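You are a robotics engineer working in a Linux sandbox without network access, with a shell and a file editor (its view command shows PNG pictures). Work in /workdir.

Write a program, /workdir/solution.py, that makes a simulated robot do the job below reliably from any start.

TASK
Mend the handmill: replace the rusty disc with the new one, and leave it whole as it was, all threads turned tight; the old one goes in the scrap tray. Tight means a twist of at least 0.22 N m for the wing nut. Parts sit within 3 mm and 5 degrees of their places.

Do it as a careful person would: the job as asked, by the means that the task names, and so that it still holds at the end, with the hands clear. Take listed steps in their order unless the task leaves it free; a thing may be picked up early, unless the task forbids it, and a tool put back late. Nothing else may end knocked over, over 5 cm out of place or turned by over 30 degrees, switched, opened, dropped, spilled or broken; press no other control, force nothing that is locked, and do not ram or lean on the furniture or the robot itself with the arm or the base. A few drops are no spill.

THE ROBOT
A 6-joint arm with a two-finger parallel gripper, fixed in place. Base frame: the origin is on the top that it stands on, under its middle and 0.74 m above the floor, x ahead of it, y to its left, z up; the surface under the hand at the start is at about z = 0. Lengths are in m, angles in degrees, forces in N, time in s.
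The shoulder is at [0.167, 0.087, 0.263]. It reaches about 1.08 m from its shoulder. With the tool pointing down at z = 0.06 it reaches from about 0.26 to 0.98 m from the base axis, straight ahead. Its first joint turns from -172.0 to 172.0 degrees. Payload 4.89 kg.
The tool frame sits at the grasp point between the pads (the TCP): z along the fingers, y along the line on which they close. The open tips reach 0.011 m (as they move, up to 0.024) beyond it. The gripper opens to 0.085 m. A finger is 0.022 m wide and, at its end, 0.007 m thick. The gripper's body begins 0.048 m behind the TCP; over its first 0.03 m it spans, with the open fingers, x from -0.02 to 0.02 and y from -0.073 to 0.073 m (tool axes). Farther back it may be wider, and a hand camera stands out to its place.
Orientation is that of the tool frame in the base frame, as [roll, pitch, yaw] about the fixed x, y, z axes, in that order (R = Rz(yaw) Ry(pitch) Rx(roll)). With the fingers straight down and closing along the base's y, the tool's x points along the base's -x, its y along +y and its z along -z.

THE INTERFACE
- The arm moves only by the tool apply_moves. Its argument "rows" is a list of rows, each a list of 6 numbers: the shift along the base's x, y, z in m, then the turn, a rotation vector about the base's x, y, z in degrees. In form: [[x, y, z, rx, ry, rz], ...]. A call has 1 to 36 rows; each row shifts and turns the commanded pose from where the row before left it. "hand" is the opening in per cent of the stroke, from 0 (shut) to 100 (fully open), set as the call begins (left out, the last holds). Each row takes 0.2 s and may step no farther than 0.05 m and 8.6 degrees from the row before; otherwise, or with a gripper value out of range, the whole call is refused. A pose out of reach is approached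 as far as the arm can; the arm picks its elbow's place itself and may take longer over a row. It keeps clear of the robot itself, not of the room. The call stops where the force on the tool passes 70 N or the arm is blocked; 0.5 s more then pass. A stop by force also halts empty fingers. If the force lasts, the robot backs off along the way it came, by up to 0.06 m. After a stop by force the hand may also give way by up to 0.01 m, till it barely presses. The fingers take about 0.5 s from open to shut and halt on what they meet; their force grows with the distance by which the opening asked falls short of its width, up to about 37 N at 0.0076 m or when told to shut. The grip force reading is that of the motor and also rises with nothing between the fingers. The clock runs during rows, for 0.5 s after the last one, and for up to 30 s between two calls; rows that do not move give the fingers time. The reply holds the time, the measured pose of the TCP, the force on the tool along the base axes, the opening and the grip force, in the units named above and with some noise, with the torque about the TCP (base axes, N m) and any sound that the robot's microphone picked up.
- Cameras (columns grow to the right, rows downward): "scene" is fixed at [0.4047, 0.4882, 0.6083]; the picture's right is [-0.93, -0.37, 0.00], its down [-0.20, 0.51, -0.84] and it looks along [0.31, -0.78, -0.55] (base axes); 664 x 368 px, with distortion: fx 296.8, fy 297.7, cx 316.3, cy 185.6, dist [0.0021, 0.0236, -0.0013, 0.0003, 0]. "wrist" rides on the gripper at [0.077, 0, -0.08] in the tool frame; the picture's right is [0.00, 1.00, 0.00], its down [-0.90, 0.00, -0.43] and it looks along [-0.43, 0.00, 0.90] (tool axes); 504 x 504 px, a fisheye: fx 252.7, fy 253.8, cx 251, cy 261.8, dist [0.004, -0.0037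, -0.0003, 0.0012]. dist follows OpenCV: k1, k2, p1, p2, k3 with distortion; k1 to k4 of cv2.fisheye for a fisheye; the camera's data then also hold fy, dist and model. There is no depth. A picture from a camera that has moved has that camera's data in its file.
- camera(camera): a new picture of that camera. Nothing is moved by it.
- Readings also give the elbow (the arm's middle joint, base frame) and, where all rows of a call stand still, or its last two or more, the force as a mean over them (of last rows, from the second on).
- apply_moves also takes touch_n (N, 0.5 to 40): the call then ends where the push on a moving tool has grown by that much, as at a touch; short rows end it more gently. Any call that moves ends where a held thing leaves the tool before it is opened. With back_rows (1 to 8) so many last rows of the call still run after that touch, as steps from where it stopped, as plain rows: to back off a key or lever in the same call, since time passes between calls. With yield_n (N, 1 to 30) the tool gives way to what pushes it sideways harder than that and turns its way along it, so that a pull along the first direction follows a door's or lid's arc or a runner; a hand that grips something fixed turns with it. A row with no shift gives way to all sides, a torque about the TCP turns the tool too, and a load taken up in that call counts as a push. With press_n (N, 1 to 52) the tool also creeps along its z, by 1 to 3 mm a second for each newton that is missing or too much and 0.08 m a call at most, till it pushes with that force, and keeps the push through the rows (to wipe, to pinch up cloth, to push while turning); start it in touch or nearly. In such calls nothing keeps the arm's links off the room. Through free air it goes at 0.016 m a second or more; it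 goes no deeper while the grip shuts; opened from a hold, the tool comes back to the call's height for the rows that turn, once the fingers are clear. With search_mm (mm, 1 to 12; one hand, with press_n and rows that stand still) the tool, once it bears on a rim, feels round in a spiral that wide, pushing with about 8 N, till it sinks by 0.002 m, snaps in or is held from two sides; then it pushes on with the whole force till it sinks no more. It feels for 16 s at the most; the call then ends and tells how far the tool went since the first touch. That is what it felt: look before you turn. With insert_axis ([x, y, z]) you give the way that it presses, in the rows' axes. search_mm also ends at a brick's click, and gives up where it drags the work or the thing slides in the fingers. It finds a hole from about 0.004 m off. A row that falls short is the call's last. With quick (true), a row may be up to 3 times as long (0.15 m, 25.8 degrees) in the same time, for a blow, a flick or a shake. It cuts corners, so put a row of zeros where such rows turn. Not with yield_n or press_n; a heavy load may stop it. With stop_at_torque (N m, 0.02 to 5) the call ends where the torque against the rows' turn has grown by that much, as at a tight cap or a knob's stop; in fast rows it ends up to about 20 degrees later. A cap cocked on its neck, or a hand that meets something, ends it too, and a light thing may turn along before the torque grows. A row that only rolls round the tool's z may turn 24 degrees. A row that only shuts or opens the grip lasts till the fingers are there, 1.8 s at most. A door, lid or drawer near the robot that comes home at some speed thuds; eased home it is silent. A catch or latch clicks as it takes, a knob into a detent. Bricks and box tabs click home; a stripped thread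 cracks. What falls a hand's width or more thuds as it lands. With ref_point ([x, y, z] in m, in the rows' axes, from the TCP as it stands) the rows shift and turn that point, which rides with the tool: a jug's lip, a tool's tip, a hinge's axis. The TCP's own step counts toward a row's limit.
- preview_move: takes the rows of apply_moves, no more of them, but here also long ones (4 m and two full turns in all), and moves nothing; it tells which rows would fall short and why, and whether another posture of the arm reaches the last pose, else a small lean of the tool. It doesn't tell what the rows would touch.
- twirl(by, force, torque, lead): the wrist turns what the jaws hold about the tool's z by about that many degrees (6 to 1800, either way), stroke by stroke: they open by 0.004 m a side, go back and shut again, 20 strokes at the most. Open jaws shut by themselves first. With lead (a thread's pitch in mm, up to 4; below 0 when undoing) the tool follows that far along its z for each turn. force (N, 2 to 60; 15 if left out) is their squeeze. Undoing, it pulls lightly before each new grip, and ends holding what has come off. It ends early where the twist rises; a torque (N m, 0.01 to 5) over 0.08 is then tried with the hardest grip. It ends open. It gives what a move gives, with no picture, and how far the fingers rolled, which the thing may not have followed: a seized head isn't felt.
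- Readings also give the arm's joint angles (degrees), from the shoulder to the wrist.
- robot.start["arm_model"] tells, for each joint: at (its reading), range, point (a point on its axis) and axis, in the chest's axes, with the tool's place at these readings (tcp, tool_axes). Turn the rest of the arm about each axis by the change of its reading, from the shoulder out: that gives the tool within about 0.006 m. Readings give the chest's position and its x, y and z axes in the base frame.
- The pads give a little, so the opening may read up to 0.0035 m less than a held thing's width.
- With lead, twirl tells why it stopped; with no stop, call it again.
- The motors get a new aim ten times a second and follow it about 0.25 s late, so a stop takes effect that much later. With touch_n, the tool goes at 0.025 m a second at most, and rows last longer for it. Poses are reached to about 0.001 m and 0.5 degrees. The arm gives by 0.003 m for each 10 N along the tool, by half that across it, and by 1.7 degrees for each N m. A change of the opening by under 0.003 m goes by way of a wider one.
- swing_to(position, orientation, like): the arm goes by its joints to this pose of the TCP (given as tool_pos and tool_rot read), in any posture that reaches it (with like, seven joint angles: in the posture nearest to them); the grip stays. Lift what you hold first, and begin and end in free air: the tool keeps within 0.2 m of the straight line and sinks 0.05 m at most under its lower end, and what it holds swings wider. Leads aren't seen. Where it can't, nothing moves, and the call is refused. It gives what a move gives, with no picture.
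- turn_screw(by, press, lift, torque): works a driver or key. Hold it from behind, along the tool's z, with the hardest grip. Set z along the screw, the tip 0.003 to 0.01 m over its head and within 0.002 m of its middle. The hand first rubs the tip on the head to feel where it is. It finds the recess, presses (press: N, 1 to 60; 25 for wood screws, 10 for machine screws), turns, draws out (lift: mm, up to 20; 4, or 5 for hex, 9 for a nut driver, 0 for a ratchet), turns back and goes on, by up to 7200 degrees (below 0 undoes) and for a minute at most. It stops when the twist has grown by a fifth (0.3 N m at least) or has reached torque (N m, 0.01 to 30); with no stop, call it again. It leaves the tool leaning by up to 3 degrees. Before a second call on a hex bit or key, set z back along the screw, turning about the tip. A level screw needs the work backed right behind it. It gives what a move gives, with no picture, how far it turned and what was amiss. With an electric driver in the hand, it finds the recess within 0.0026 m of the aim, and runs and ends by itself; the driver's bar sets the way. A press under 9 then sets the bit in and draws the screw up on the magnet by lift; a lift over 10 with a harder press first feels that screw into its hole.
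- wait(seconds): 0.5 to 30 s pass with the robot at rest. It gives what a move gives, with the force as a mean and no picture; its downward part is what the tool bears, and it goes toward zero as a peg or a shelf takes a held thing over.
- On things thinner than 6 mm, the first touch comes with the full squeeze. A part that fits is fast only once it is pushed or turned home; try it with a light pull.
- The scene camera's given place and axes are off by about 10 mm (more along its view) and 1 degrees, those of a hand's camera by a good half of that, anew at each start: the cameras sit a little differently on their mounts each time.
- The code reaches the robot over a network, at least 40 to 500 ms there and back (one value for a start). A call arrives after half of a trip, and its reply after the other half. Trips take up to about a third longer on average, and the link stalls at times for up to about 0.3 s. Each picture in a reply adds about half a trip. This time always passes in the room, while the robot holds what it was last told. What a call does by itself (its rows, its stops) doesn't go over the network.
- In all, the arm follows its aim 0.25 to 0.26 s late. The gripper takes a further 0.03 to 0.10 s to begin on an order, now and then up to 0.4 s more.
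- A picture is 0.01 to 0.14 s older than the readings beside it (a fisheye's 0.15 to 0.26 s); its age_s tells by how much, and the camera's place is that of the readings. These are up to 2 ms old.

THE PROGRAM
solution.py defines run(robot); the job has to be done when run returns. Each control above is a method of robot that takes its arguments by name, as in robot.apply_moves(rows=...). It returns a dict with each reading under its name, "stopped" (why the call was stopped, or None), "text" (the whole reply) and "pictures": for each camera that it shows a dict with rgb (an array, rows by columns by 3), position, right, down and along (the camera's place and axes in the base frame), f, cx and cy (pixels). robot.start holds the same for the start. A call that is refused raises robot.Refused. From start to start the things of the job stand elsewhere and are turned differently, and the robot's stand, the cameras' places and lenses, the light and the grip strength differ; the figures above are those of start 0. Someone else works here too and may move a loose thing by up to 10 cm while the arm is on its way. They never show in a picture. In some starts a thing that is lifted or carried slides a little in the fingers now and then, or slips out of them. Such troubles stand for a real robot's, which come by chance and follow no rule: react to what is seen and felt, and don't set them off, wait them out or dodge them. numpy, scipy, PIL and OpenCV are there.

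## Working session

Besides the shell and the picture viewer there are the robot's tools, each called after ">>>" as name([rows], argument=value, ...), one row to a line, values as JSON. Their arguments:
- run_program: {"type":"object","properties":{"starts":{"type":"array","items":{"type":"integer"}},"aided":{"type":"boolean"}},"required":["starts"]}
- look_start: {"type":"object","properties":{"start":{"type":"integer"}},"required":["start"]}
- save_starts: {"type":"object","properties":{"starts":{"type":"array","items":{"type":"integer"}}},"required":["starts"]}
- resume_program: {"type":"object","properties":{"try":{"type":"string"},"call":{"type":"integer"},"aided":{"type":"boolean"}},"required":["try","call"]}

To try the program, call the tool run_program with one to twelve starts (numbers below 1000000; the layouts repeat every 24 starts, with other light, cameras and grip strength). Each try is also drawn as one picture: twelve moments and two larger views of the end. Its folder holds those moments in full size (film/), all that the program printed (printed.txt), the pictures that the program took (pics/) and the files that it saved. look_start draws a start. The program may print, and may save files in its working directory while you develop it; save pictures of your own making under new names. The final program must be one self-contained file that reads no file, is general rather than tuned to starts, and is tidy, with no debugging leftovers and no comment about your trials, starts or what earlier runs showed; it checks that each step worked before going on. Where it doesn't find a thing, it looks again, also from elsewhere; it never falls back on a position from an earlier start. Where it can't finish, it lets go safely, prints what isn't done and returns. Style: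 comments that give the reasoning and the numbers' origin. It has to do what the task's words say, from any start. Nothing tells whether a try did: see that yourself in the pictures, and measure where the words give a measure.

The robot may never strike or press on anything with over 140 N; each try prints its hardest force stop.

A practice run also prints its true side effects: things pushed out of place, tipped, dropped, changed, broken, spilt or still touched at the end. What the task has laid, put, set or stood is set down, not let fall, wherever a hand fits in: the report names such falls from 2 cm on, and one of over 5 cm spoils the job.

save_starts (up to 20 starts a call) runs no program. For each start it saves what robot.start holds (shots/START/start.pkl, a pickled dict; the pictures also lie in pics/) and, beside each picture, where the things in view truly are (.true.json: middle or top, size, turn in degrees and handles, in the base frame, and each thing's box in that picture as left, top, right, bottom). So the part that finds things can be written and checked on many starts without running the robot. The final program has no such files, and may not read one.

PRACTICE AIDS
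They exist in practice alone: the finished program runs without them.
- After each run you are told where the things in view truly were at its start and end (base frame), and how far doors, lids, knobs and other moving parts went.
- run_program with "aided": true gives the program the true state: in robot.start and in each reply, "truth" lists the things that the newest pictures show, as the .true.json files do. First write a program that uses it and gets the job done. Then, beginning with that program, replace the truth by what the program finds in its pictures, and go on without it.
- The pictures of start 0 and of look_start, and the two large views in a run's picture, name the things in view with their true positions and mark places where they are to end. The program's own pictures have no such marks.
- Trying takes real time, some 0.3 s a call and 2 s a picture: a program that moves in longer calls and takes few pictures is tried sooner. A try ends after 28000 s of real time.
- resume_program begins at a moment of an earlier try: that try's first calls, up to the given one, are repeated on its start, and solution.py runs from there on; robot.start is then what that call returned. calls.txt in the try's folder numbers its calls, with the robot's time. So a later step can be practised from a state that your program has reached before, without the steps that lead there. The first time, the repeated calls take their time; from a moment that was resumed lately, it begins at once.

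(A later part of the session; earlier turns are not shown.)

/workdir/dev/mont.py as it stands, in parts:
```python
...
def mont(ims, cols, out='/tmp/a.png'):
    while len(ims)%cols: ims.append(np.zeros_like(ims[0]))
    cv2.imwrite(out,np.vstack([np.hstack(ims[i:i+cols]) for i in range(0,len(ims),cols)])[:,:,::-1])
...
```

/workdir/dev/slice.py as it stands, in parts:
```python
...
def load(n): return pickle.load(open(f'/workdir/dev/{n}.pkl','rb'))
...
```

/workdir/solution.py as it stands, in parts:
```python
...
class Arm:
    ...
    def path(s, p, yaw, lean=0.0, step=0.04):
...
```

```bash
cd /workdir; ls; ls dev; cat dev/base.py; cat dev/cam.py; cat dev/cal.py
```

```text
dev
pics
runs
shots
solution.py
start0
base.py
cal.py
cam.py
fixes.pkl
mont.py
p003.pkl
p005.pkl
p008.pkl
p009.pkl
p010.pkl
s1.pkl
s2.pkl
s3.pkl
s4.pkl
s5.pkl
s6.pkl
s7.pkl
s8.pkl
slice.py
t1.py
t2.py
tune.py
vis.py
import numpy as np, cv2, pickle
from scipy.spatial.transform import Rotation as Rot
STILL = [0.0]*6
def wrap(a, period=360.0): return (a + period/2) % period - period/2
def Rdown(yaw, lean=0.0):
    c, s = np.cos(np.radians(yaw)), np.sin(np.radians(yaw))
    R = np.array([[c, s, 0], [s, -c, 0], [0, 0, -1.0]])
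    return R @ Rot.from_euler('y', lean, degrees=True).as_matrix()
def yaw_of(R): return np.degrees(np.arctan2(R[1,1], R[0,1])) + 90
class Arm:
    def __init__(s, robot):
        s.r = robot; s.take(robot.start); s.pics=[]
        s.axis = np.array([0.06, 0.0])
    def take(s, o):
        if 'tool_pos' in o:
            s.o = o; s.p = np.array(o['tool_pos']); s.R = Rot.from_euler('xyz', o['tool_rot'], degrees=True).as_matrix()
            s.yaw = yaw_of(s.R); s.roll = o['joint angles'][-1]
        return o
    def j1(s, p):
        d = np.array(p[:2]) - s.axis
        return np.degrees(np.arctan2(d[1], d[0]) - np.arcsin(min(1, 0.1333/np.hypot(*d))))
    def roll_at(s, p, yaw): return wrap(s.j1(p) + 180 - yaw)
    def yaw_at(s, p, roll): return s.j1(p) + 180 - roll
    def do(s, rows, **kw):
        rows = [[float(v) for v in r] for r in rows]
        while rows:
            o = s.take(s.r.apply_moves(rows=rows[:36], **kw)); rows = rows[36:]
            if o['stopped']: break
        return o
    def path(s, p, yaw, lean=0.0, step=0.04):
        p = np.array(p, float)
        turn = s.j1(p) - s.j1(s.p) - (s.roll_at(p, yaw) - s.roll)
        turn += wrap(yaw - s.yaw - turn)
        tilt = Rot.from_matrix(Rdown(s.yaw).T @ s.R).as_rotvec(degrees=True)
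        d0, d1 = s.p[:2]-s.axis, p[:2]-s.axis
        a0, a1 = np.arctan2(d0[1], d0[0]), np.arctan2(d1[1], d1[0]); r0, r1 = np.hypot(*d0), np.hypot(*d1)
        dist = np.linalg.norm([r1-r0, (a1-a0)*max(r0, r1), p[2]-s.p[2]])
        n = int(max(1, np.ceil(dist/step), np.ceil(np.hypot(turn, np.linalg.norm(tilt-[0,lean,0]))/8.0)))
        rows = []; q, Q = s.p, s.R
        for t in np.arange(1, n+1)/n:
            a, r = a0+(a1-a0)*t, r0+(r1-r0)*t
            q1 = np.r_[s.axis + r*np.array([np.cos(a), np.sin(a)]), s.p[2]+(p[2]-s.p[2])*t]
            Q1 = Rdown(s.yaw+turn*t) @ Rot.from_rotvec(tilt*(1-t)+np.array([0,lean,0])*t, degrees=True).as_matrix()
            rows.append(np.r_[q1-q, Rot.from_matrix(Q1 @ Q.T).as_rotvec(degrees=True)]); q, Q = q1, Q1
        return rows
    def go(s, p, yaw=None, lean=0.0, step=0.04, still=0, **kw):
        return s.do(s.path(p, s.yaw if yaw is None else yaw, lean, step) + [STILL]*still, **kw)
    def shift(s, d, step=0.02, still=0, **kw):
        n = int(max(1, np.ceil(np.linalg.norm(d)/step)))
        return s.do([np.r_[np.array(d)/n, 0,0,0]]*n + [STILL]*still, **kw)
    def pic(s, cam='wrist', tag=''):
        o = s.r.camera(camera=cam)
        p = o['pictures'][cam]; p = dict(p); p['tool'] = (s.p.copy(), s.R.copy()); p['tag']=tag; p['truth']=o.get('truth'); p['gap']=s.o['finger_gap']
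        s.pics.append(p)
        return p
    def save(s):
        pickle.dump(s.pics, open('pics.pkl', 'wb'))
def show(tag, o):
    L = [l for l in o['text'].split('\n') if not l.startswith(('elbow','chest','joints allow','joint angles','tool_rot','force:' if 'mean force' in o else 'xx'))]
    t='; '.join(L)
    for x,y in (('tool_',''),('wrist_',''),('finger_',''),('gripper_force','gf'),('mean force','mF'),('time: ','t'),(': [','['),(', ',','),('the force on the tool changed by as much as was asked; the commanded pose now lies on the row\'s line,as far along as the tool got','touch')): t=t.replace(x,y)
    print(tag, '|', t, '| j7', o['joint angles'][-1])
def truth(o, name):
    T = o['truth']; T = T['things'] if isinstance(T, dict) else T
    return [t for t in T if t['name'] == name]
def tr(a, *names, tag=''):
    p = a.pic(tag=tag)
    print('   T', *[(n[:6], t['centre'], t['yaw'], t['tilt']) for n in names for t in truth(p, n)])
    return p
def view(a, target, yaw, dist, lean=0, tag='', **kw):
    R = Rdown(yaw, lean)
    along = R @ np.array([-0.43, 0, 0.9]); up = R @ np.array([0.9, 0, 0.43])
    d = along*0.97 + up*0.2
    p = np.array(target) - d*dist - R @ np.array([0.077, 0, -0.08])
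    o = a.go(p, yaw, lean, still=1, **kw)
    return a.pic(tag=tag)
def pct(w): return float(np.clip(w/0.085*100, 0, 100))
def rolls(deg):
    n = int(np.ceil(abs(deg)/23.5))
    return [[0,0,0,0,0,-deg/n]]*n
def orbit(a, c, z, tag, rs=(-150,-90,-30,30,90,150), back=0.03):
    for r in rs:
        yw=a.yaw_at(c,r); e=np.array([np.cos(np.radians(yw)),np.sin(np.radians(yw))])
        a.go(np.r_[c[:2]-back*e,z], yw, still=1, hand=100); a.pic(tag=tag)
import numpy as np, cv2
from scipy.optimize import least_squares
from scipy.spatial.transform import Rotation as Rot

class View:
    def __init__(self, pic, fix=np.zeros(6)):
        self.pic = pic
        self.rgb = pic['rgb']
        self.focal = np.array([pic['f'], pic.get('fy', pic['f'])])
        self.centre = np.array([pic['cx'], pic['cy']])
        self.dist = np.array(pic['dist'], float)
        self.fisheye = pic['model'] == 'fisheye'
        self.mount(fix)
    def mount(self, fix):
        axes = Rot.from_matrix(np.column_stack([self.pic[k] for k in ('right', 'down', 'along')])).as_matrix()
        self.eye = self.pic['position'] + axes @ fix[:3]
        self.axes = axes @ Rot.from_rotvec(fix[3:]).as_matrix()
    def project(self, points):
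        q = (np.asarray(points) - self.eye) @ self.axes
        r = np.hypot(q[..., 0], q[..., 1]) + 1e-12
        k = self.dist
        if self.fisheye:
            t = np.arctan2(r, q[..., 2]); s = t*t
            out = t*(1+s*(k[0]+s*(k[1]+s*(k[2]+s*k[3]))))
        else:
            t = np.minimum(r/np.maximum(q[..., 2], 1e-6), 3); s = t*t
            out = t*(1+s*(k[0]+s*k[1]))
        return q[..., :2]*(out/r)[..., None]*self.focal + self.centre
    def rays(self, px):
        m = (np.asarray(px, float)-self.centre)/self.focal
        out = np.linalg.norm(m, axis=-1)+1e-12
        t = out; k = self.dist
        for _ in range(5):
            s = t*t
            t = out/(1+s*(k[0]+s*(k[1]+(s*(k[2]+s*k[3]) if self.fisheye else 0))))
        if not self.fisheye: t = np.arctan(t)
        return np.concatenate([m*(np.sin(t)/out)[..., None], np.cos(t)[..., None]], -1) @ self.axes.T
    def on_plane(self, px, z):
        d = self.rays(px)
        return self.eye + d*((z-self.eye[2])/np.minimum(d[..., 2], -1e-3))[..., None]

def grid(centre, half, cell, z):
    u = np.arange(-round(half/cell), round(half/cell)+1)*cell
    x, y = np.meshgrid(centre[0]+u, centre[1]+u)
    return np.dstack([x, y, np.full_like(x, z)])
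def sample(img, px):
    px = px.astype(np.float32)
    return cv2.remap(img, px[..., 0], px[..., 1], cv2.INTER_LINEAR)
import sys; sys.path.insert(0,'/workdir/dev')
from cam import *
import pickle, time, itertools
def usable(v):
    h,w=v.rgb.shape[:2]; y,x=np.mgrid[:h,:w]
    return ((np.hypot(x-v.centre[0],y-v.centre[1])<245)&(y<300)&(y>2)).astype(np.float32)
def calibrate(views, centre, verbose=False, extra=False):
    fix=np.zeros(6); cell=0.0012; H=12
    G=grid(centre,0.36,cell,0.0)
    for reach in (24,4):
        maps=[]
        for v in views:
            v.mount(fix); px=v.project(G)
            g=sample(np.log(v.rgb.astype(np.float32).mean(2)+8),px)
            g=cv2.GaussianBlur(g,(0,0),0.8)-cv2.GaussianBlur(g,(0,0),4)
            ok=cv2.erode(sample(usable(v),px),np.ones((2*H+1,)*2))>0.99
            maps.append((np.clip(g,-0.06,0.06),ok))
        ia,ib,pa,pb=[],[],[],[]
        for i,j in itertools.combinations(range(len(views)),2):
            (A,oa),(B,ob)=maps[i],maps[j]
            ok=(oa&ob&(np.linalg.norm(G[...,:2]-centre[:2],axis=2)>0.16)).astype(np.uint8); m=H+reach+1; ok[:m]=ok[-m:]=0; ok[:,:m]=ok[:,-m:]=0
            pts=cv2.goodFeaturesToTrack(A,250,0.01,14,mask=ok,blockSize=15)
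            if pts is None: continue
            for x,y in pts[:,0].astype(int):
                s=cv2.matchTemplate(B[y-H-reach:y+H+reach+1,x-H-reach:x+H+reach+1],A[y-H:y+H+1,x-H:x+H+1],cv2.TM_CCOEFF_NORMED)
                _,top,_,(u,w)=cv2.minMaxLoc(s)
                if top<0.7 or not(0<u<2*reach and 0<w<2*reach): continue
                n=s[w-1:w+2,u-1:u+2]
                g=np.array([n[1,2]-n[1,0],n[2,1]-n[0,1]])/2
                xy=(n[2,2]+n[0,0]-n[0,2]-n[2,0])/4
                Hs=-np.array([[n[1,2]+n[1,0]-2*top,xy],[xy,n[2,1]+n[0,1]-2*top]])
                if np.linalg.eigvalsh(Hs)[0]<0.02: continue
                d=np.array([u,w])-reach+np.linalg.solve(Hs,g)
                ia.append(i);ib.append(j);pa.append(views[i].project(G[y,x]));pb.append(views[j].project(G[y,x]+np.r_[d*cell,0]))
        ia,ib,pa,pb=map(np.array,(ia,ib,pa,pb))
        def res(f):
            W=np.zeros((len(ia),3)); out=np.zeros((len(ia),2))
            for k,v in enumerate(views):
                v.mount(f[:6])
                if len(f)>6: v.focal=np.array([v.pic['f'],v.pic['fy']])*(1+f[6]); v.centre=np.array([v.pic['cx'],v.pic['cy']])+f[7:9]*250
                W[ia==k]=v.on_plane(pa[ia==k],0)
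            for k,v in enumerate(views): out[ib==k]=v.project(W[ib==k])-pb[ib==k]
            return out.ravel()
        for sc in ((3,1,0.4) if reach>10 else (0.3,)):
            fix=least_squares(res,fix,loss='cauchy',f_scale=sc,x_scale=0.01).x
        e=np.linalg.norm(res(fix).reshape(-1,2),axis=1)
        if verbose: print('  n',len(e),'inl',(e<0.8).sum(),'med %.2f'%np.median(e[e<1.5]),(fix[:3]*1000).round(2),np.degrees(fix[3:]).round(2))
    if extra:
        f=least_squares(res,np.r_[fix,0,0,0],loss='cauchy',f_scale=0.3,x_scale=0.01).x
        e=np.linalg.norm(res(f).reshape(-1,2),axis=1)
        print('  extra inl',(e<0.8).sum(),'med %.2f'%np.median(e[e<1.5]),(f[:3]*1000).round(2),np.degrees(f[3:6]).round(2),f[6].round(4),(f[7:]*250).round(2)); res(np.r_[fix,0,0,0])
    if extra==2:
        def res2(f):
            W=np.zeros((len(ia),3)); out=np.zeros((len(ia),2))
            for k,v in enumerate(views):
                v.mount(f[:6]+f[6+6*k:12+6*k])
                W[ia==k]=v.on_plane(pa[ia==k],0)
            for k,v in enumerate(views): out[ib==k]=v.project(W[ib==k])-pb[ib==k]
            return np.r_[out.ravel(), (f[6:].reshape(-1,6)/[0.001,0.001,0.001,0.003,0.003,0.003]).ravel()*0.3]
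        f=least_squares(res2,np.r_[fix,np.zeros(6*len(views))],loss='soft_l1',f_scale=0.1,x_scale=0.01).x
        f=least_squares(res2,f,loss='cauchy',f_scale=0.3,x_scale=0.01).x
        e=np.linalg.norm(res2(f)[:2*len(ia)].reshape(-1,2),axis=1)
        print('  perview inl',(e<0.8).sum(),'med %.2f'%np.median(e[e<1.5]),(f[:3]*1000).round(2),np.degrees(f[3:6]).round(2))
        d=f[6:].reshape(-1,6); print(np.c_[d[:,:3]*1000,np.degrees(d[:,3:])].round(2))
    return fix
def tru(p,name):
    T=p['truth']; T=T['things'] if isinstance(T,dict) else T
    return [t for t in T if t['name']==name]
if __name__=='__main__':
    fixes={}
    for n in ['p008']+[f's{i}' for i in range(1,9)]:
        P=pickle.load(open(f'/workdir/dev/{n}.pkl','rb'))
        V=[View(p) for p in P if p['tag'] in ('cal','mill','disc0','startwrist','nutdown')]
        c=np.array(tru(V[1].pic,'mill yoke')[0]['centre'])
        t=time.time(); print(n); fixes[n]=calibrate(V,c,True,True)
    print(time.time()-t)
    pickle.dump(fixes,open('/workdir/dev/fixes.pkl','wb'))
```

```bash
cd /workdir; cat dev/vis.py; cat dev/t1.py; cat dev/slice.py; cat dev/mont.py
```

```text
import numpy as np, cv2
from scipy.optimize import least_squares
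from scipy.spatial import ConvexHull
from scipy.spatial.transform import Rotation as Rot
import cam
from cam import grid, sample
UP=np.array([0,0,1.])
class Pose:
    def __init__(self, t=(0,0,0), R=np.eye(3)):
        self.t, self.R = np.array(t, float), np.array(R, float)
    @staticmethod
    def level(t, yaw): return Pose(t, Rot.from_euler('z', yaw, degrees=True).as_matrix())
    def __call__(self, p): return np.asarray(p) @ self.R.T + self.t
    def __mul__(self, o): return Pose(self(o.t), self.R @ o.R)
    def inv(self): return Pose(-self.R.T @ self.t, self.R.T)
    @property
    def yaw(self): return np.degrees(np.arctan2(self.R[1,0], self.R[0,0]))
    @property
    def tilt(self): return np.degrees(np.arccos(np.clip(self.R[2,2], -1, 1)))
    def __repr__(self): return f'<{(self.t*1000).round(1)} yaw {self.yaw:.1f} tilt {self.tilt:.1f}>'
STEEL, DULL, VAGUE = 1, 2, 3
class Solid:
    def __init__(self, corners, finish=STEEL):
        self.corners = np.array(corners, float)/1000; self.finish = finish
        planes = np.unique(ConvexHull(self.corners).equations.round(7), axis=0)
        self.normals, self.offsets = planes[:, :3], planes[:, 3]
        self.middle = (self.corners.min(0)+self.corners.max(0))/2
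        self.radius = np.linalg.norm(self.corners-self.middle, axis=1).max()
def rod(rings, x=0, finish=STEEL, sides=20):
    a = np.arange(sides)*2*np.pi/sides
    return Solid([(x+r*np.cos(b), r*np.sin(b), z) for r, z in rings for b in a], finish)
def pipe(rings, z):
    a = np.arange(20)*np.pi/10
    return Solid([(r*np.cos(b), y, z+r*np.sin(b)) for r, y in rings for b in a])
def box(xs, ys, zs, finish=STEEL):
    return Solid([(x, y, z) for x in xs for y in ys for z in zs], finish)
D=dict(hub=7.8,hole=3.7,wy=2.5,eye=11,eh=4.6,bar=9,barz=48,boss=12,bossz=53,tab=14,tabz=76,tabx=4,disc=45,rimz=4,conez=9,rim=49,millz=86,lugx=78,lugy=14,lugz=78,fx=38,fy0=106,fy1=116,fz=84,axz=50,col=12,col2=18,sp0=17,sp1=22,spy=-76,studz=140)
def models(D):
    d=type('D',(),D)
    nut=[rod([(d.hub,0),(d.hub,12)]), rod([(d.hole,-0.05),(d.hole,12.05)],finish=DULL)]+[Solid([(s*x,y,z) for y in (-d.wy,d.wy) for x,z in ((6,3),(17,10),(21,16),(21,19.5),(15.5,24),(11,20),(6,10))]) for s in (-1,1)]
    yoke=[box((-56,56),(-d.bar,d.bar),(36,d.barz)), rod([(d.boss,34.5),(d.boss,d.bossz)]), rod([(4,53),(4,62)]), box((-d.tabx,d.tabx),(-d.tab,d.tab),(60,d.tabz))]
    for x in (-64,64): yoke+=[rod([(d.eye,0),(d.eye,50)],x), rod([(d.eh,-0.05),(d.eh,50.05)],x,DULL)]
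    disc=lambda f:[rod([(d.disc,0),(d.disc,d.rimz),(16,d.conez)],finish=f,sides=40), rod([(16,5),(16,26)],finish=f)]
    body=[rod([(d.rim,74),(d.rim,d.millz)],sides=40), box((-d.lugx,d.lugx),(-d.lugy,d.lugy),(66,d.lugz)), box((-d.fx,d.fx),(d.fy0,d.fy1),(16,d.fz)),
          pipe([(d.col,0),(d.col,80)],d.axz), pipe([(d.col,80),(d.col2,106)],d.axz), pipe([(d.sp0,-45),(d.sp1,d.spy)],d.axz)]+[rod([(4,78),(4,d.studz)],x) for x in (-64,64)]
    return dict(nut=nut,yoke=yoke,new=disc(STEEL),old=disc(DULL),body=body)
M=models(D)

class View(cam.View):
    MODE=0
    def __init__(self, pic, fix=np.zeros(6)):
        super().__init__(pic, fix)
        f = cv2.GaussianBlur(self.rgb.astype(np.float32), (0,0), 0.6)+4
        self.warm = np.log(f[...,0]/f[...,2])
        self.tint = np.dstack([f[...,0]-1.08*f[...,2], f[...,2]])
        h,w=self.warm.shape; y,x=np.mgrid[:h,:w]
        self.seen = (np.hypot(x-self.centre[0],y-self.centre[1])<262).astype(np.float32)

def trace(view, scene, px):
    rays = view.rays(px).reshape(-1,3)
    depth = np.full(len(rays), np.inf); owner = np.full(len(rays), -1); look = np.zeros(len(rays), int)
    for k,(solids,pose) in enumerate(scene):
        eye, d = pose.inv()(view.eye), rays @ pose.R
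        for s in solids:
            c = s.middle-eye
            near = np.flatnonzero(c@c-(d@c)**2 < s.radius**2)
            slope = d[near] @ s.normals.T + 1e-12
            t = -(s.normals @ eye + s.offsets)/slope
            front = np.where(slope<0, t, -np.inf)
            enter = front.max(1, initial=-np.inf)
            hit = (enter < np.where(slope>0, t, np.inf).min(1, initial=np.inf)) & (enter < depth[near])
            i, face = near[hit], front[hit].argmax(1)
            depth[i], owner[i], look[i] = enter[hit], k, s.finish
            if s.finish == STEEL:
                bounce = rays[i,2] - 2*slope[hit, face]*(s.normals[face] @ pose.R[2])
                look[i[bounce < -0.55]] = DULL
    return [a.reshape(px.shape[:-1]) for a in (depth, owner, look)]

def outline(view, scene, own):
    corners = view.project(np.vstack([pose(s.corners) for solids,pose in scene[:own] for s in solids]))
    lo = np.maximum(corners.min(0)-8, 0); hi = np.minimum(corners.max(0)+8, view.warm.shape[::-1])
    if (hi-lo).min() < 8: return np.zeros((0,3)), np.zeros((0,2))
    step = max(0.5, np.sqrt(np.prod(hi-lo))/220)
    px = np.dstack(np.meshgrid(np.arange(lo[0],hi[0],step), np.arange(lo[1],hi[1],step)))
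    depth, owner, look = trace(view, scene, px)
    mine = ((look==STEEL)&(owner<own)).astype(np.uint8)
    vague = ((look==VAGUE)|((look==STEEL)&(owner>=own))|(sample(view.seen,px)<1)).astype(np.uint8)
    n = 2*int(2.5/step)+1
    edge = (mine > cv2.erode(mine, cv2.getStructuringElement(cv2.MORPH_CROSS,(3,3)))) & (cv2.dilate(vague, np.ones((n,n)))==0)
    gy, gx = np.gradient(cv2.GaussianBlur(mine.astype(np.float32),(0,0),1.5))
    edge &= np.hypot(gx,gy) > 0.15
    out = -np.c_[gx[edge], gy[edge]]; out /= np.linalg.norm(out,axis=1,keepdims=True)
    at = px[edge] + out*step*0.5*np.abs(out).max(1,keepdims=True)
    return view.eye + view.rays(at)*depth[edge][:,None], out

def edges(view, px, out, reach):
    s = np.arange(-reach-2, reach+2.01, 0.5)
    line = sample(view.tint, px[:,None]+s[None,:,None]*out[:,None])
    chroma, blue = line[...,0], line[...,1]
    rise = chroma[:,4:]-chroma[:,:-4]; s = s[3:-3]
    a, b, c = rise[:,:-2], rise[:,1:-1], rise[:,2:]
    strength = b/blue[:,6:]
    peaks = (b>=a)&(b>c)&(strength>0.11)
    best = (peaks*b*np.exp(-0.5*(s/reach)**2)).argmax(1)
    a,b,c,ok = (m[np.arange(len(px)),best] for m in (a,b,c,peaks))
    return s[best]+0.5*np.clip(0.5*(a-c)/np.minimum(a-2*b+c,-1e-6),-1,1), ok

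def fit(views, parts, pose, sigma, axes=np.eye(3), pivot=(0,0,0), others=(), reaches=(8,4,2.5,2), dbg=None):
    """parts: list of (solids, pose in the moving frame); sigma: mm and degrees"""
    sigma = np.array(sigma,float)*np.r_[[0.001]*3,[np.pi/180]*3]
    start, x = pose, np.zeros(7); about = pose(pivot)
    def moved(x):
        R = Rot.from_rotvec(axes @ (x[:6]*sigma)[3:]).as_matrix()
        return Pose(about + axes @ (x[:6]*sigma)[:3] + R @ (start.t-about), R @ start.R)
    for reach in reaches:
        pose = moved(x); marks=[]
        for v in views:
            P, out = outline(v, [(s,pose*p) for s,p in parts]+list(others)+getattr(v,'hand',[]), len(parts))
            if len(P): marks.append((v, pose.inv()(P), out))
        if not marks: return pose, 0.0, None
        for r in (reach, max(2,reach/2)):
            pose = moved(x); aims=[]
            for v,P,out in marks:
                px = v.project(pose(P)); s, ok = edges(v, px, out, r)
                aims.append(((px*out).sum(1)+s, ok))
            def miss(x):
                q = moved(x)
                return np.concatenate([((v.project(q(P))*out).sum(1)+0.1*x[6]-aim)*ok for (v,P,out),(aim,ok) in zip(marks,aims)])
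            for _ in range(4):
                e = miss(x); J = np.column_stack([(miss(x+d*1e-3)-e)*1e3 for d in np.eye(7)])
                w = 0.1/(1+(e/(0.25*r))**2)
                x = x - np.linalg.solve((J.T*w)@J+np.eye(7), (J.T*w)@e+x)
    e = miss(x); ok = np.concatenate([a[1] for a in aims])
    if dbg is not None: dbg.append((marks,aims,moved(x)))
    return moved(x), float(np.mean(ok&(abs(e)<1.2))), (e,ok)
def overlay(dbg,k=0,size=450):
    marks,aims,pose=dbg[-1]; v,P,out=marks[k]; aim,ok=aims[k]
    px=v.project(pose(P)); e=(px*out).sum(1)-aim
    c=(px.min(0)+px.max(0))/2; w=(px.max(0)-px.min(0)).max()/2+8; s=size/(2*w)
    im=cv2.warpAffine(v.rgb,np.array([[s,0,size/2-c[0]*s],[0,s,size/2-c[1]*s]]),(size,size),flags=cv2.INTER_CUBIC)
    im=np.clip(255*(im/255.)**0.7,0,255).astype(np.uint8)
    for p,ee,o in zip(px,e,ok):
        q=((p-c)*s+size/2).round().astype(int)
        cv2.circle(im,tuple(map(int,q)),0,(255,0,255) if not o else (0,255,0) if abs(ee)<0.7 else (255,0,0) if ee>0 else (0,90,255),-1)
    return im
import sys; sys.path.insert(0,'/workdir/dev')
from slice import *
from vis import *
import vis
np.set_printoptions(suppress=True,linewidth=200)
f=FIX['p008']; P9=load('p009'); P10=load('p010'); P5=load('p005')
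I=Pose(); at=lambda z:Pose([0,0,z])
def cases(M):
    mill=Pose.level([0.3247,-0.0636,0],-171.8)
    full=[(M['body'],I),(M['old'],at(0.086)),(M['yoke'],at(0.078))]+[(M['nut'],Pose([x,0,0.128])) for x in (-.064,.064)]
    C=[('bare',[View(p,f) for p in P10[2:6]],[(M['body'],I)],mill,(5,5,0,0,0,3)),
       ('noyoke',[View(p,f) for p in P9[15:17]],full[:2],mill,(5,5,0,0,0,3)),
       ('yoke',[View(p,f) for p in P9[12:15]],[(M['yoke'],I)],Pose.level([0.590,0.098,0.01],67),(5,5,0,0,0,3)),
       ('nut',[View(p,f) for p in P5[4:7]],[(M['nut'],I)],Pose.level([0.639,0.001,0.01],91),(5,5,0,0,0,3))]
    for n in ('s1','s2','s4','s6','s8'):
        Q=load(n); V=[View(p,FIX[n]) for p in Q if p['tag']=='mill']; y=tru(V[0].pic,'mill yoke')[0]
        C.append((n,V,full,Pose.level(np.array(y['centre'])*[1,1,0],y['yaw']),(5,5,0,0,0,3)))
        V=[View(p,FIX[n]) for p in Q if p['tag']=='disc']; y=tru(V[0].pic,'new disc')[0]
        C.append((n+'d',V,[(M['new'],I)],Pose.level(np.array(y['centre'])-[0,0,0.013],y['yaw']),(5,5,0,0,0,0)))
    return C
if __name__=='__main__':
    ims=[]
    for name,V,parts,p0,sg in cases(M):
        dbg=[]; t=time.time(); p,sc,_=fit(V,parts,p0,sg,dbg=dbg); t=time.time()-t
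        one=[fit([v],parts,p,sg,reaches=(3,2))[0] for v in V]
        print(name,p0,p,'%.2f %.1fs'%(sc,t),[((q.t-p.t)[:2]*1000).round(1).tolist()+[round(float(q.yaw-p.yaw),1)] for q in one])
        if len(ims)<6: ims.append(overlay(dbg))
    mont(ims,3)
import sys; sys.path.insert(0,'/workdir/dev')
from cal import *
from mont import *
FIX=pickle.load(open('/workdir/dev/fixes.pkl','rb'))
def load(n): return pickle.load(open(f'/workdir/dev/{n}.pkl','rb'))
def slice_(v,o,e1,e2,r1,r2,s,step=10,gain=1.5):
    a=np.arange(r1[0]*s,r1[1]*s)/s; b=np.arange(r2[1]*s,r2[0]*s,-1)/s
    A,B=np.meshgrid(a,b); G=np.array(o)+A[...,None]*np.array(e1)/1000+B[...,None]*np.array(e2)/1000
    px=v.project(G).astype(np.float32)
    im=cv2.remap(v.rgb,px[...,0],px[...,1],cv2.INTER_CUBIC); im=np.clip(255*(im/255.)**(1/gain),0,255).astype(np.uint8)
    for x in range(int(np.ceil(r1[0]/step))*step,r1[1],step):
        for y in range(int(np.ceil(r2[0]/step))*step,r2[1],step):
            cv2.circle(im,(int((x-r1[0])*s),int((r2[1]-y)*s)),1,(0,255,255) if x and y else (255,0,0),-1)
        if x%(2*step)==0: cv2.putText(im,str(x),(int((x-r1[0])*s)-8,12),0,0.4,(0,255,0),1)
    for y in range(int(np.ceil(r2[0]/step))*step,r2[1],step):
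        if y%(2*step)==0: cv2.putText(im,str(y),(0,int((r2[1]-y)*s)+4),0,0.4,(0,255,0),1)
    return im
def ax(yaw):
    a=np.radians(yaw); return np.array([np.cos(a),np.sin(a),0]),np.array([-np.sin(a),np.cos(a),0])
Z=np.array([0,0,1.])
import pickle,numpy as np,cv2,sys
def mont(ims, cols, out='/tmp/a.png'):
    while len(ims)%cols: ims.append(np.zeros_like(ims[0]))
    cv2.imwrite(out,np.vstack([np.hstack(ims[i:i+cols]) for i in range(0,len(ims),cols)])[:,:,::-1])
def cr(p,x,y,w,s=400):
    im = p['rgb'] if isinstance(p,dict) else p
    M=np.array([[s/(2*w),0,s/2-x*s/(2*w)],[0,s/(2*w),s/2-y*s/(2*w)]])
    return cv2.warpAffine(im,M,(s,s),flags=cv2.INTER_CUBIC)
```

```bash
cd /workdir; cat solution.py | sed -n '150,400p'; cat shots/1/pics/*wrist*.true.json | head -80; ls shots/1/pics
```

```text
{"time_s": 0.0, "things": [{"name": "handmill body", "centre": [0.446, -0.07, 0.07], "size": [0.2, 0.24, 0.14], "yaw": -76.0, "tilt": 0, "foot_top_z": [0.0, 0.14], "box": [268, 140, 426, 322]}, {"name": "new disc", "centre": [0.297, 0.171, 0.023], "size": [0.09, 0.09, 0.026], "yaw": 9.0, "tilt": 0, "foot_top_z": [0.01, 0.036], "box": [442, 132, 487, 195]}, {"name": "mill yoke", "centre": [0.436, -0.072, 0.117], "size": [0.15, 0.028, 0.078], "yaw": -76.0, "tilt": 0, "foot_top_z": [0.078, 0.156], "box": [308, 225, 427, 284]}, {"name": "wing nut", "centre": [0.421, -0.01, 0.14], "size": [0.042, 0.016, 0.024], "yaw": -76.0, "tilt": 0, "foot_top_z": [0.128, 0.152], "box": [413, 244, 443, 263]}, {"name": "wing nut", "centre": [0.451, -0.134, 0.14], "size": [0.042, 0.016, 0.024], "yaw": -76.0, "tilt": 0, "foot_top_z": [0.128, 0.152], "box": [311, 267, 351, 289]}, {"name": "rusty disc", "centre": [0.436, -0.072, 0.099], "size": [0.09, 0.09, 0.026], "yaw": -76.0, "tilt": 0, "foot_top_z":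 [0.086, 0.112], "box": [331, 212, 395, 279]}, {"name": "scrap tray", "top": [0.624, -0.293, 0.004], "size": [0.156, 0.136], "yaw": -63.0}, {"name": "scrap tray", "centre": [0.624, -0.293, 0.014], "size": [0.17, 0.15, 0.028], "yaw": -63.0, "tilt": 0, "foot_top_z": [0.0, 0.028], "box": [150, 277, 268, 370]}]}000_scene.json
000_scene.png
000_scene.true.json
000_wrist.json
000_wrist.png
000_wrist.true.json
```

```bash
cd /workdir; sed -n '95,400p' solution.py; cat > /tmp/m.py <<'E'
import sys; sys.path.insert(0,'/workdir/dev')
from slice import *
ims=[]
for n in (0,1,2,3,4,5,6,7,8,9,10,11):
    s=pickle.load(open(f'/workdir/shots/{n}/start.pkl','rb'))
    ims.append(cv2.resize(s['pictures']['wrist']['rgb'],(378,378),interpolation=cv2.INTER_AREA))
mont(ims,4)
ims=[]
for n in (0,1,2,3,4,5,6,7,8,9,10,11):
    s=pickle.load(open(f'/workdir/shots/{n}/start.pkl','rb'))
    ims.append(cv2.resize(s['pictures']['scene']['rgb'],(498,276),interpolation=cv2.INTER_AREA))
mont(ims,3,'/tmp/b.png')
E
python3 /tmp/m.py
```

```text
    p=a.pic(tag='disc0'); d=np.array(truth(p,'new disc')[0]['centre'])
    if np.linalg.norm(d-d0)>0.003: print('moved', d0, d)
    orbit(a, d, 0.13, 'disc', (-130,130), back=0.05)
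    for k in range(4):
        t=truth(a.pic(),'new disc')[0]
        if np.linalg.norm(d-t['centre'])>0.004: print(k,'moved', d, t['centre'])
        d=np.array(t['centre'])
        if t['tilt']>30 or d[2]>0.04: print('tilt',t); break
        a.go([d[0],d[1],0.1], a.yaw_at(d,120), hand=pct(0.055))
        o=a.go([d[0],d[1],d[2]+0.022], step=0.015)
        o=a.do([STILL]*3, hand=0); g=o['finger_gap']
        if not 0.028<g<0.036: print(k,'missed',g, truth(a.pic(),'new disc')[0]['centre']); a.shift([0,0,0.1],hand=100); continue
        z0=a.p[2]-d[2]
        for tgt in ([d[0],d[1],0.21],[d[0]*0.6+c[0]*0.4,d[1]*0.6+c[1]*0.4,0.23],[d[0],d[1],0.21],[d[0],d[1],0.08]):
            o=a.go(tgt, a.yaw_at(tgt,120))
            if o['stopped']: print(k,'stop',np.round(tgt,2),a.p,o['text'].split('\n')[-1][:150], o['finger_gap']); break
        t=truth(a.pic(tag='held'),'new disc')
        if t:
            rel=a.p-t[0]['centre']-[0,0,z0]
            if np.linalg.norm(rel)>0.0025 or t[0]['tilt']>2: print(k,'rel',rel.round(4),t[0]['tilt'])
        if not o['stopped']: a.shift([0,0,-0.05], step=0.005, touch_n=3)
        a.do([STILL],hand=pct(0.06)); a.shift([0,0,0.09])
    a.save()
```

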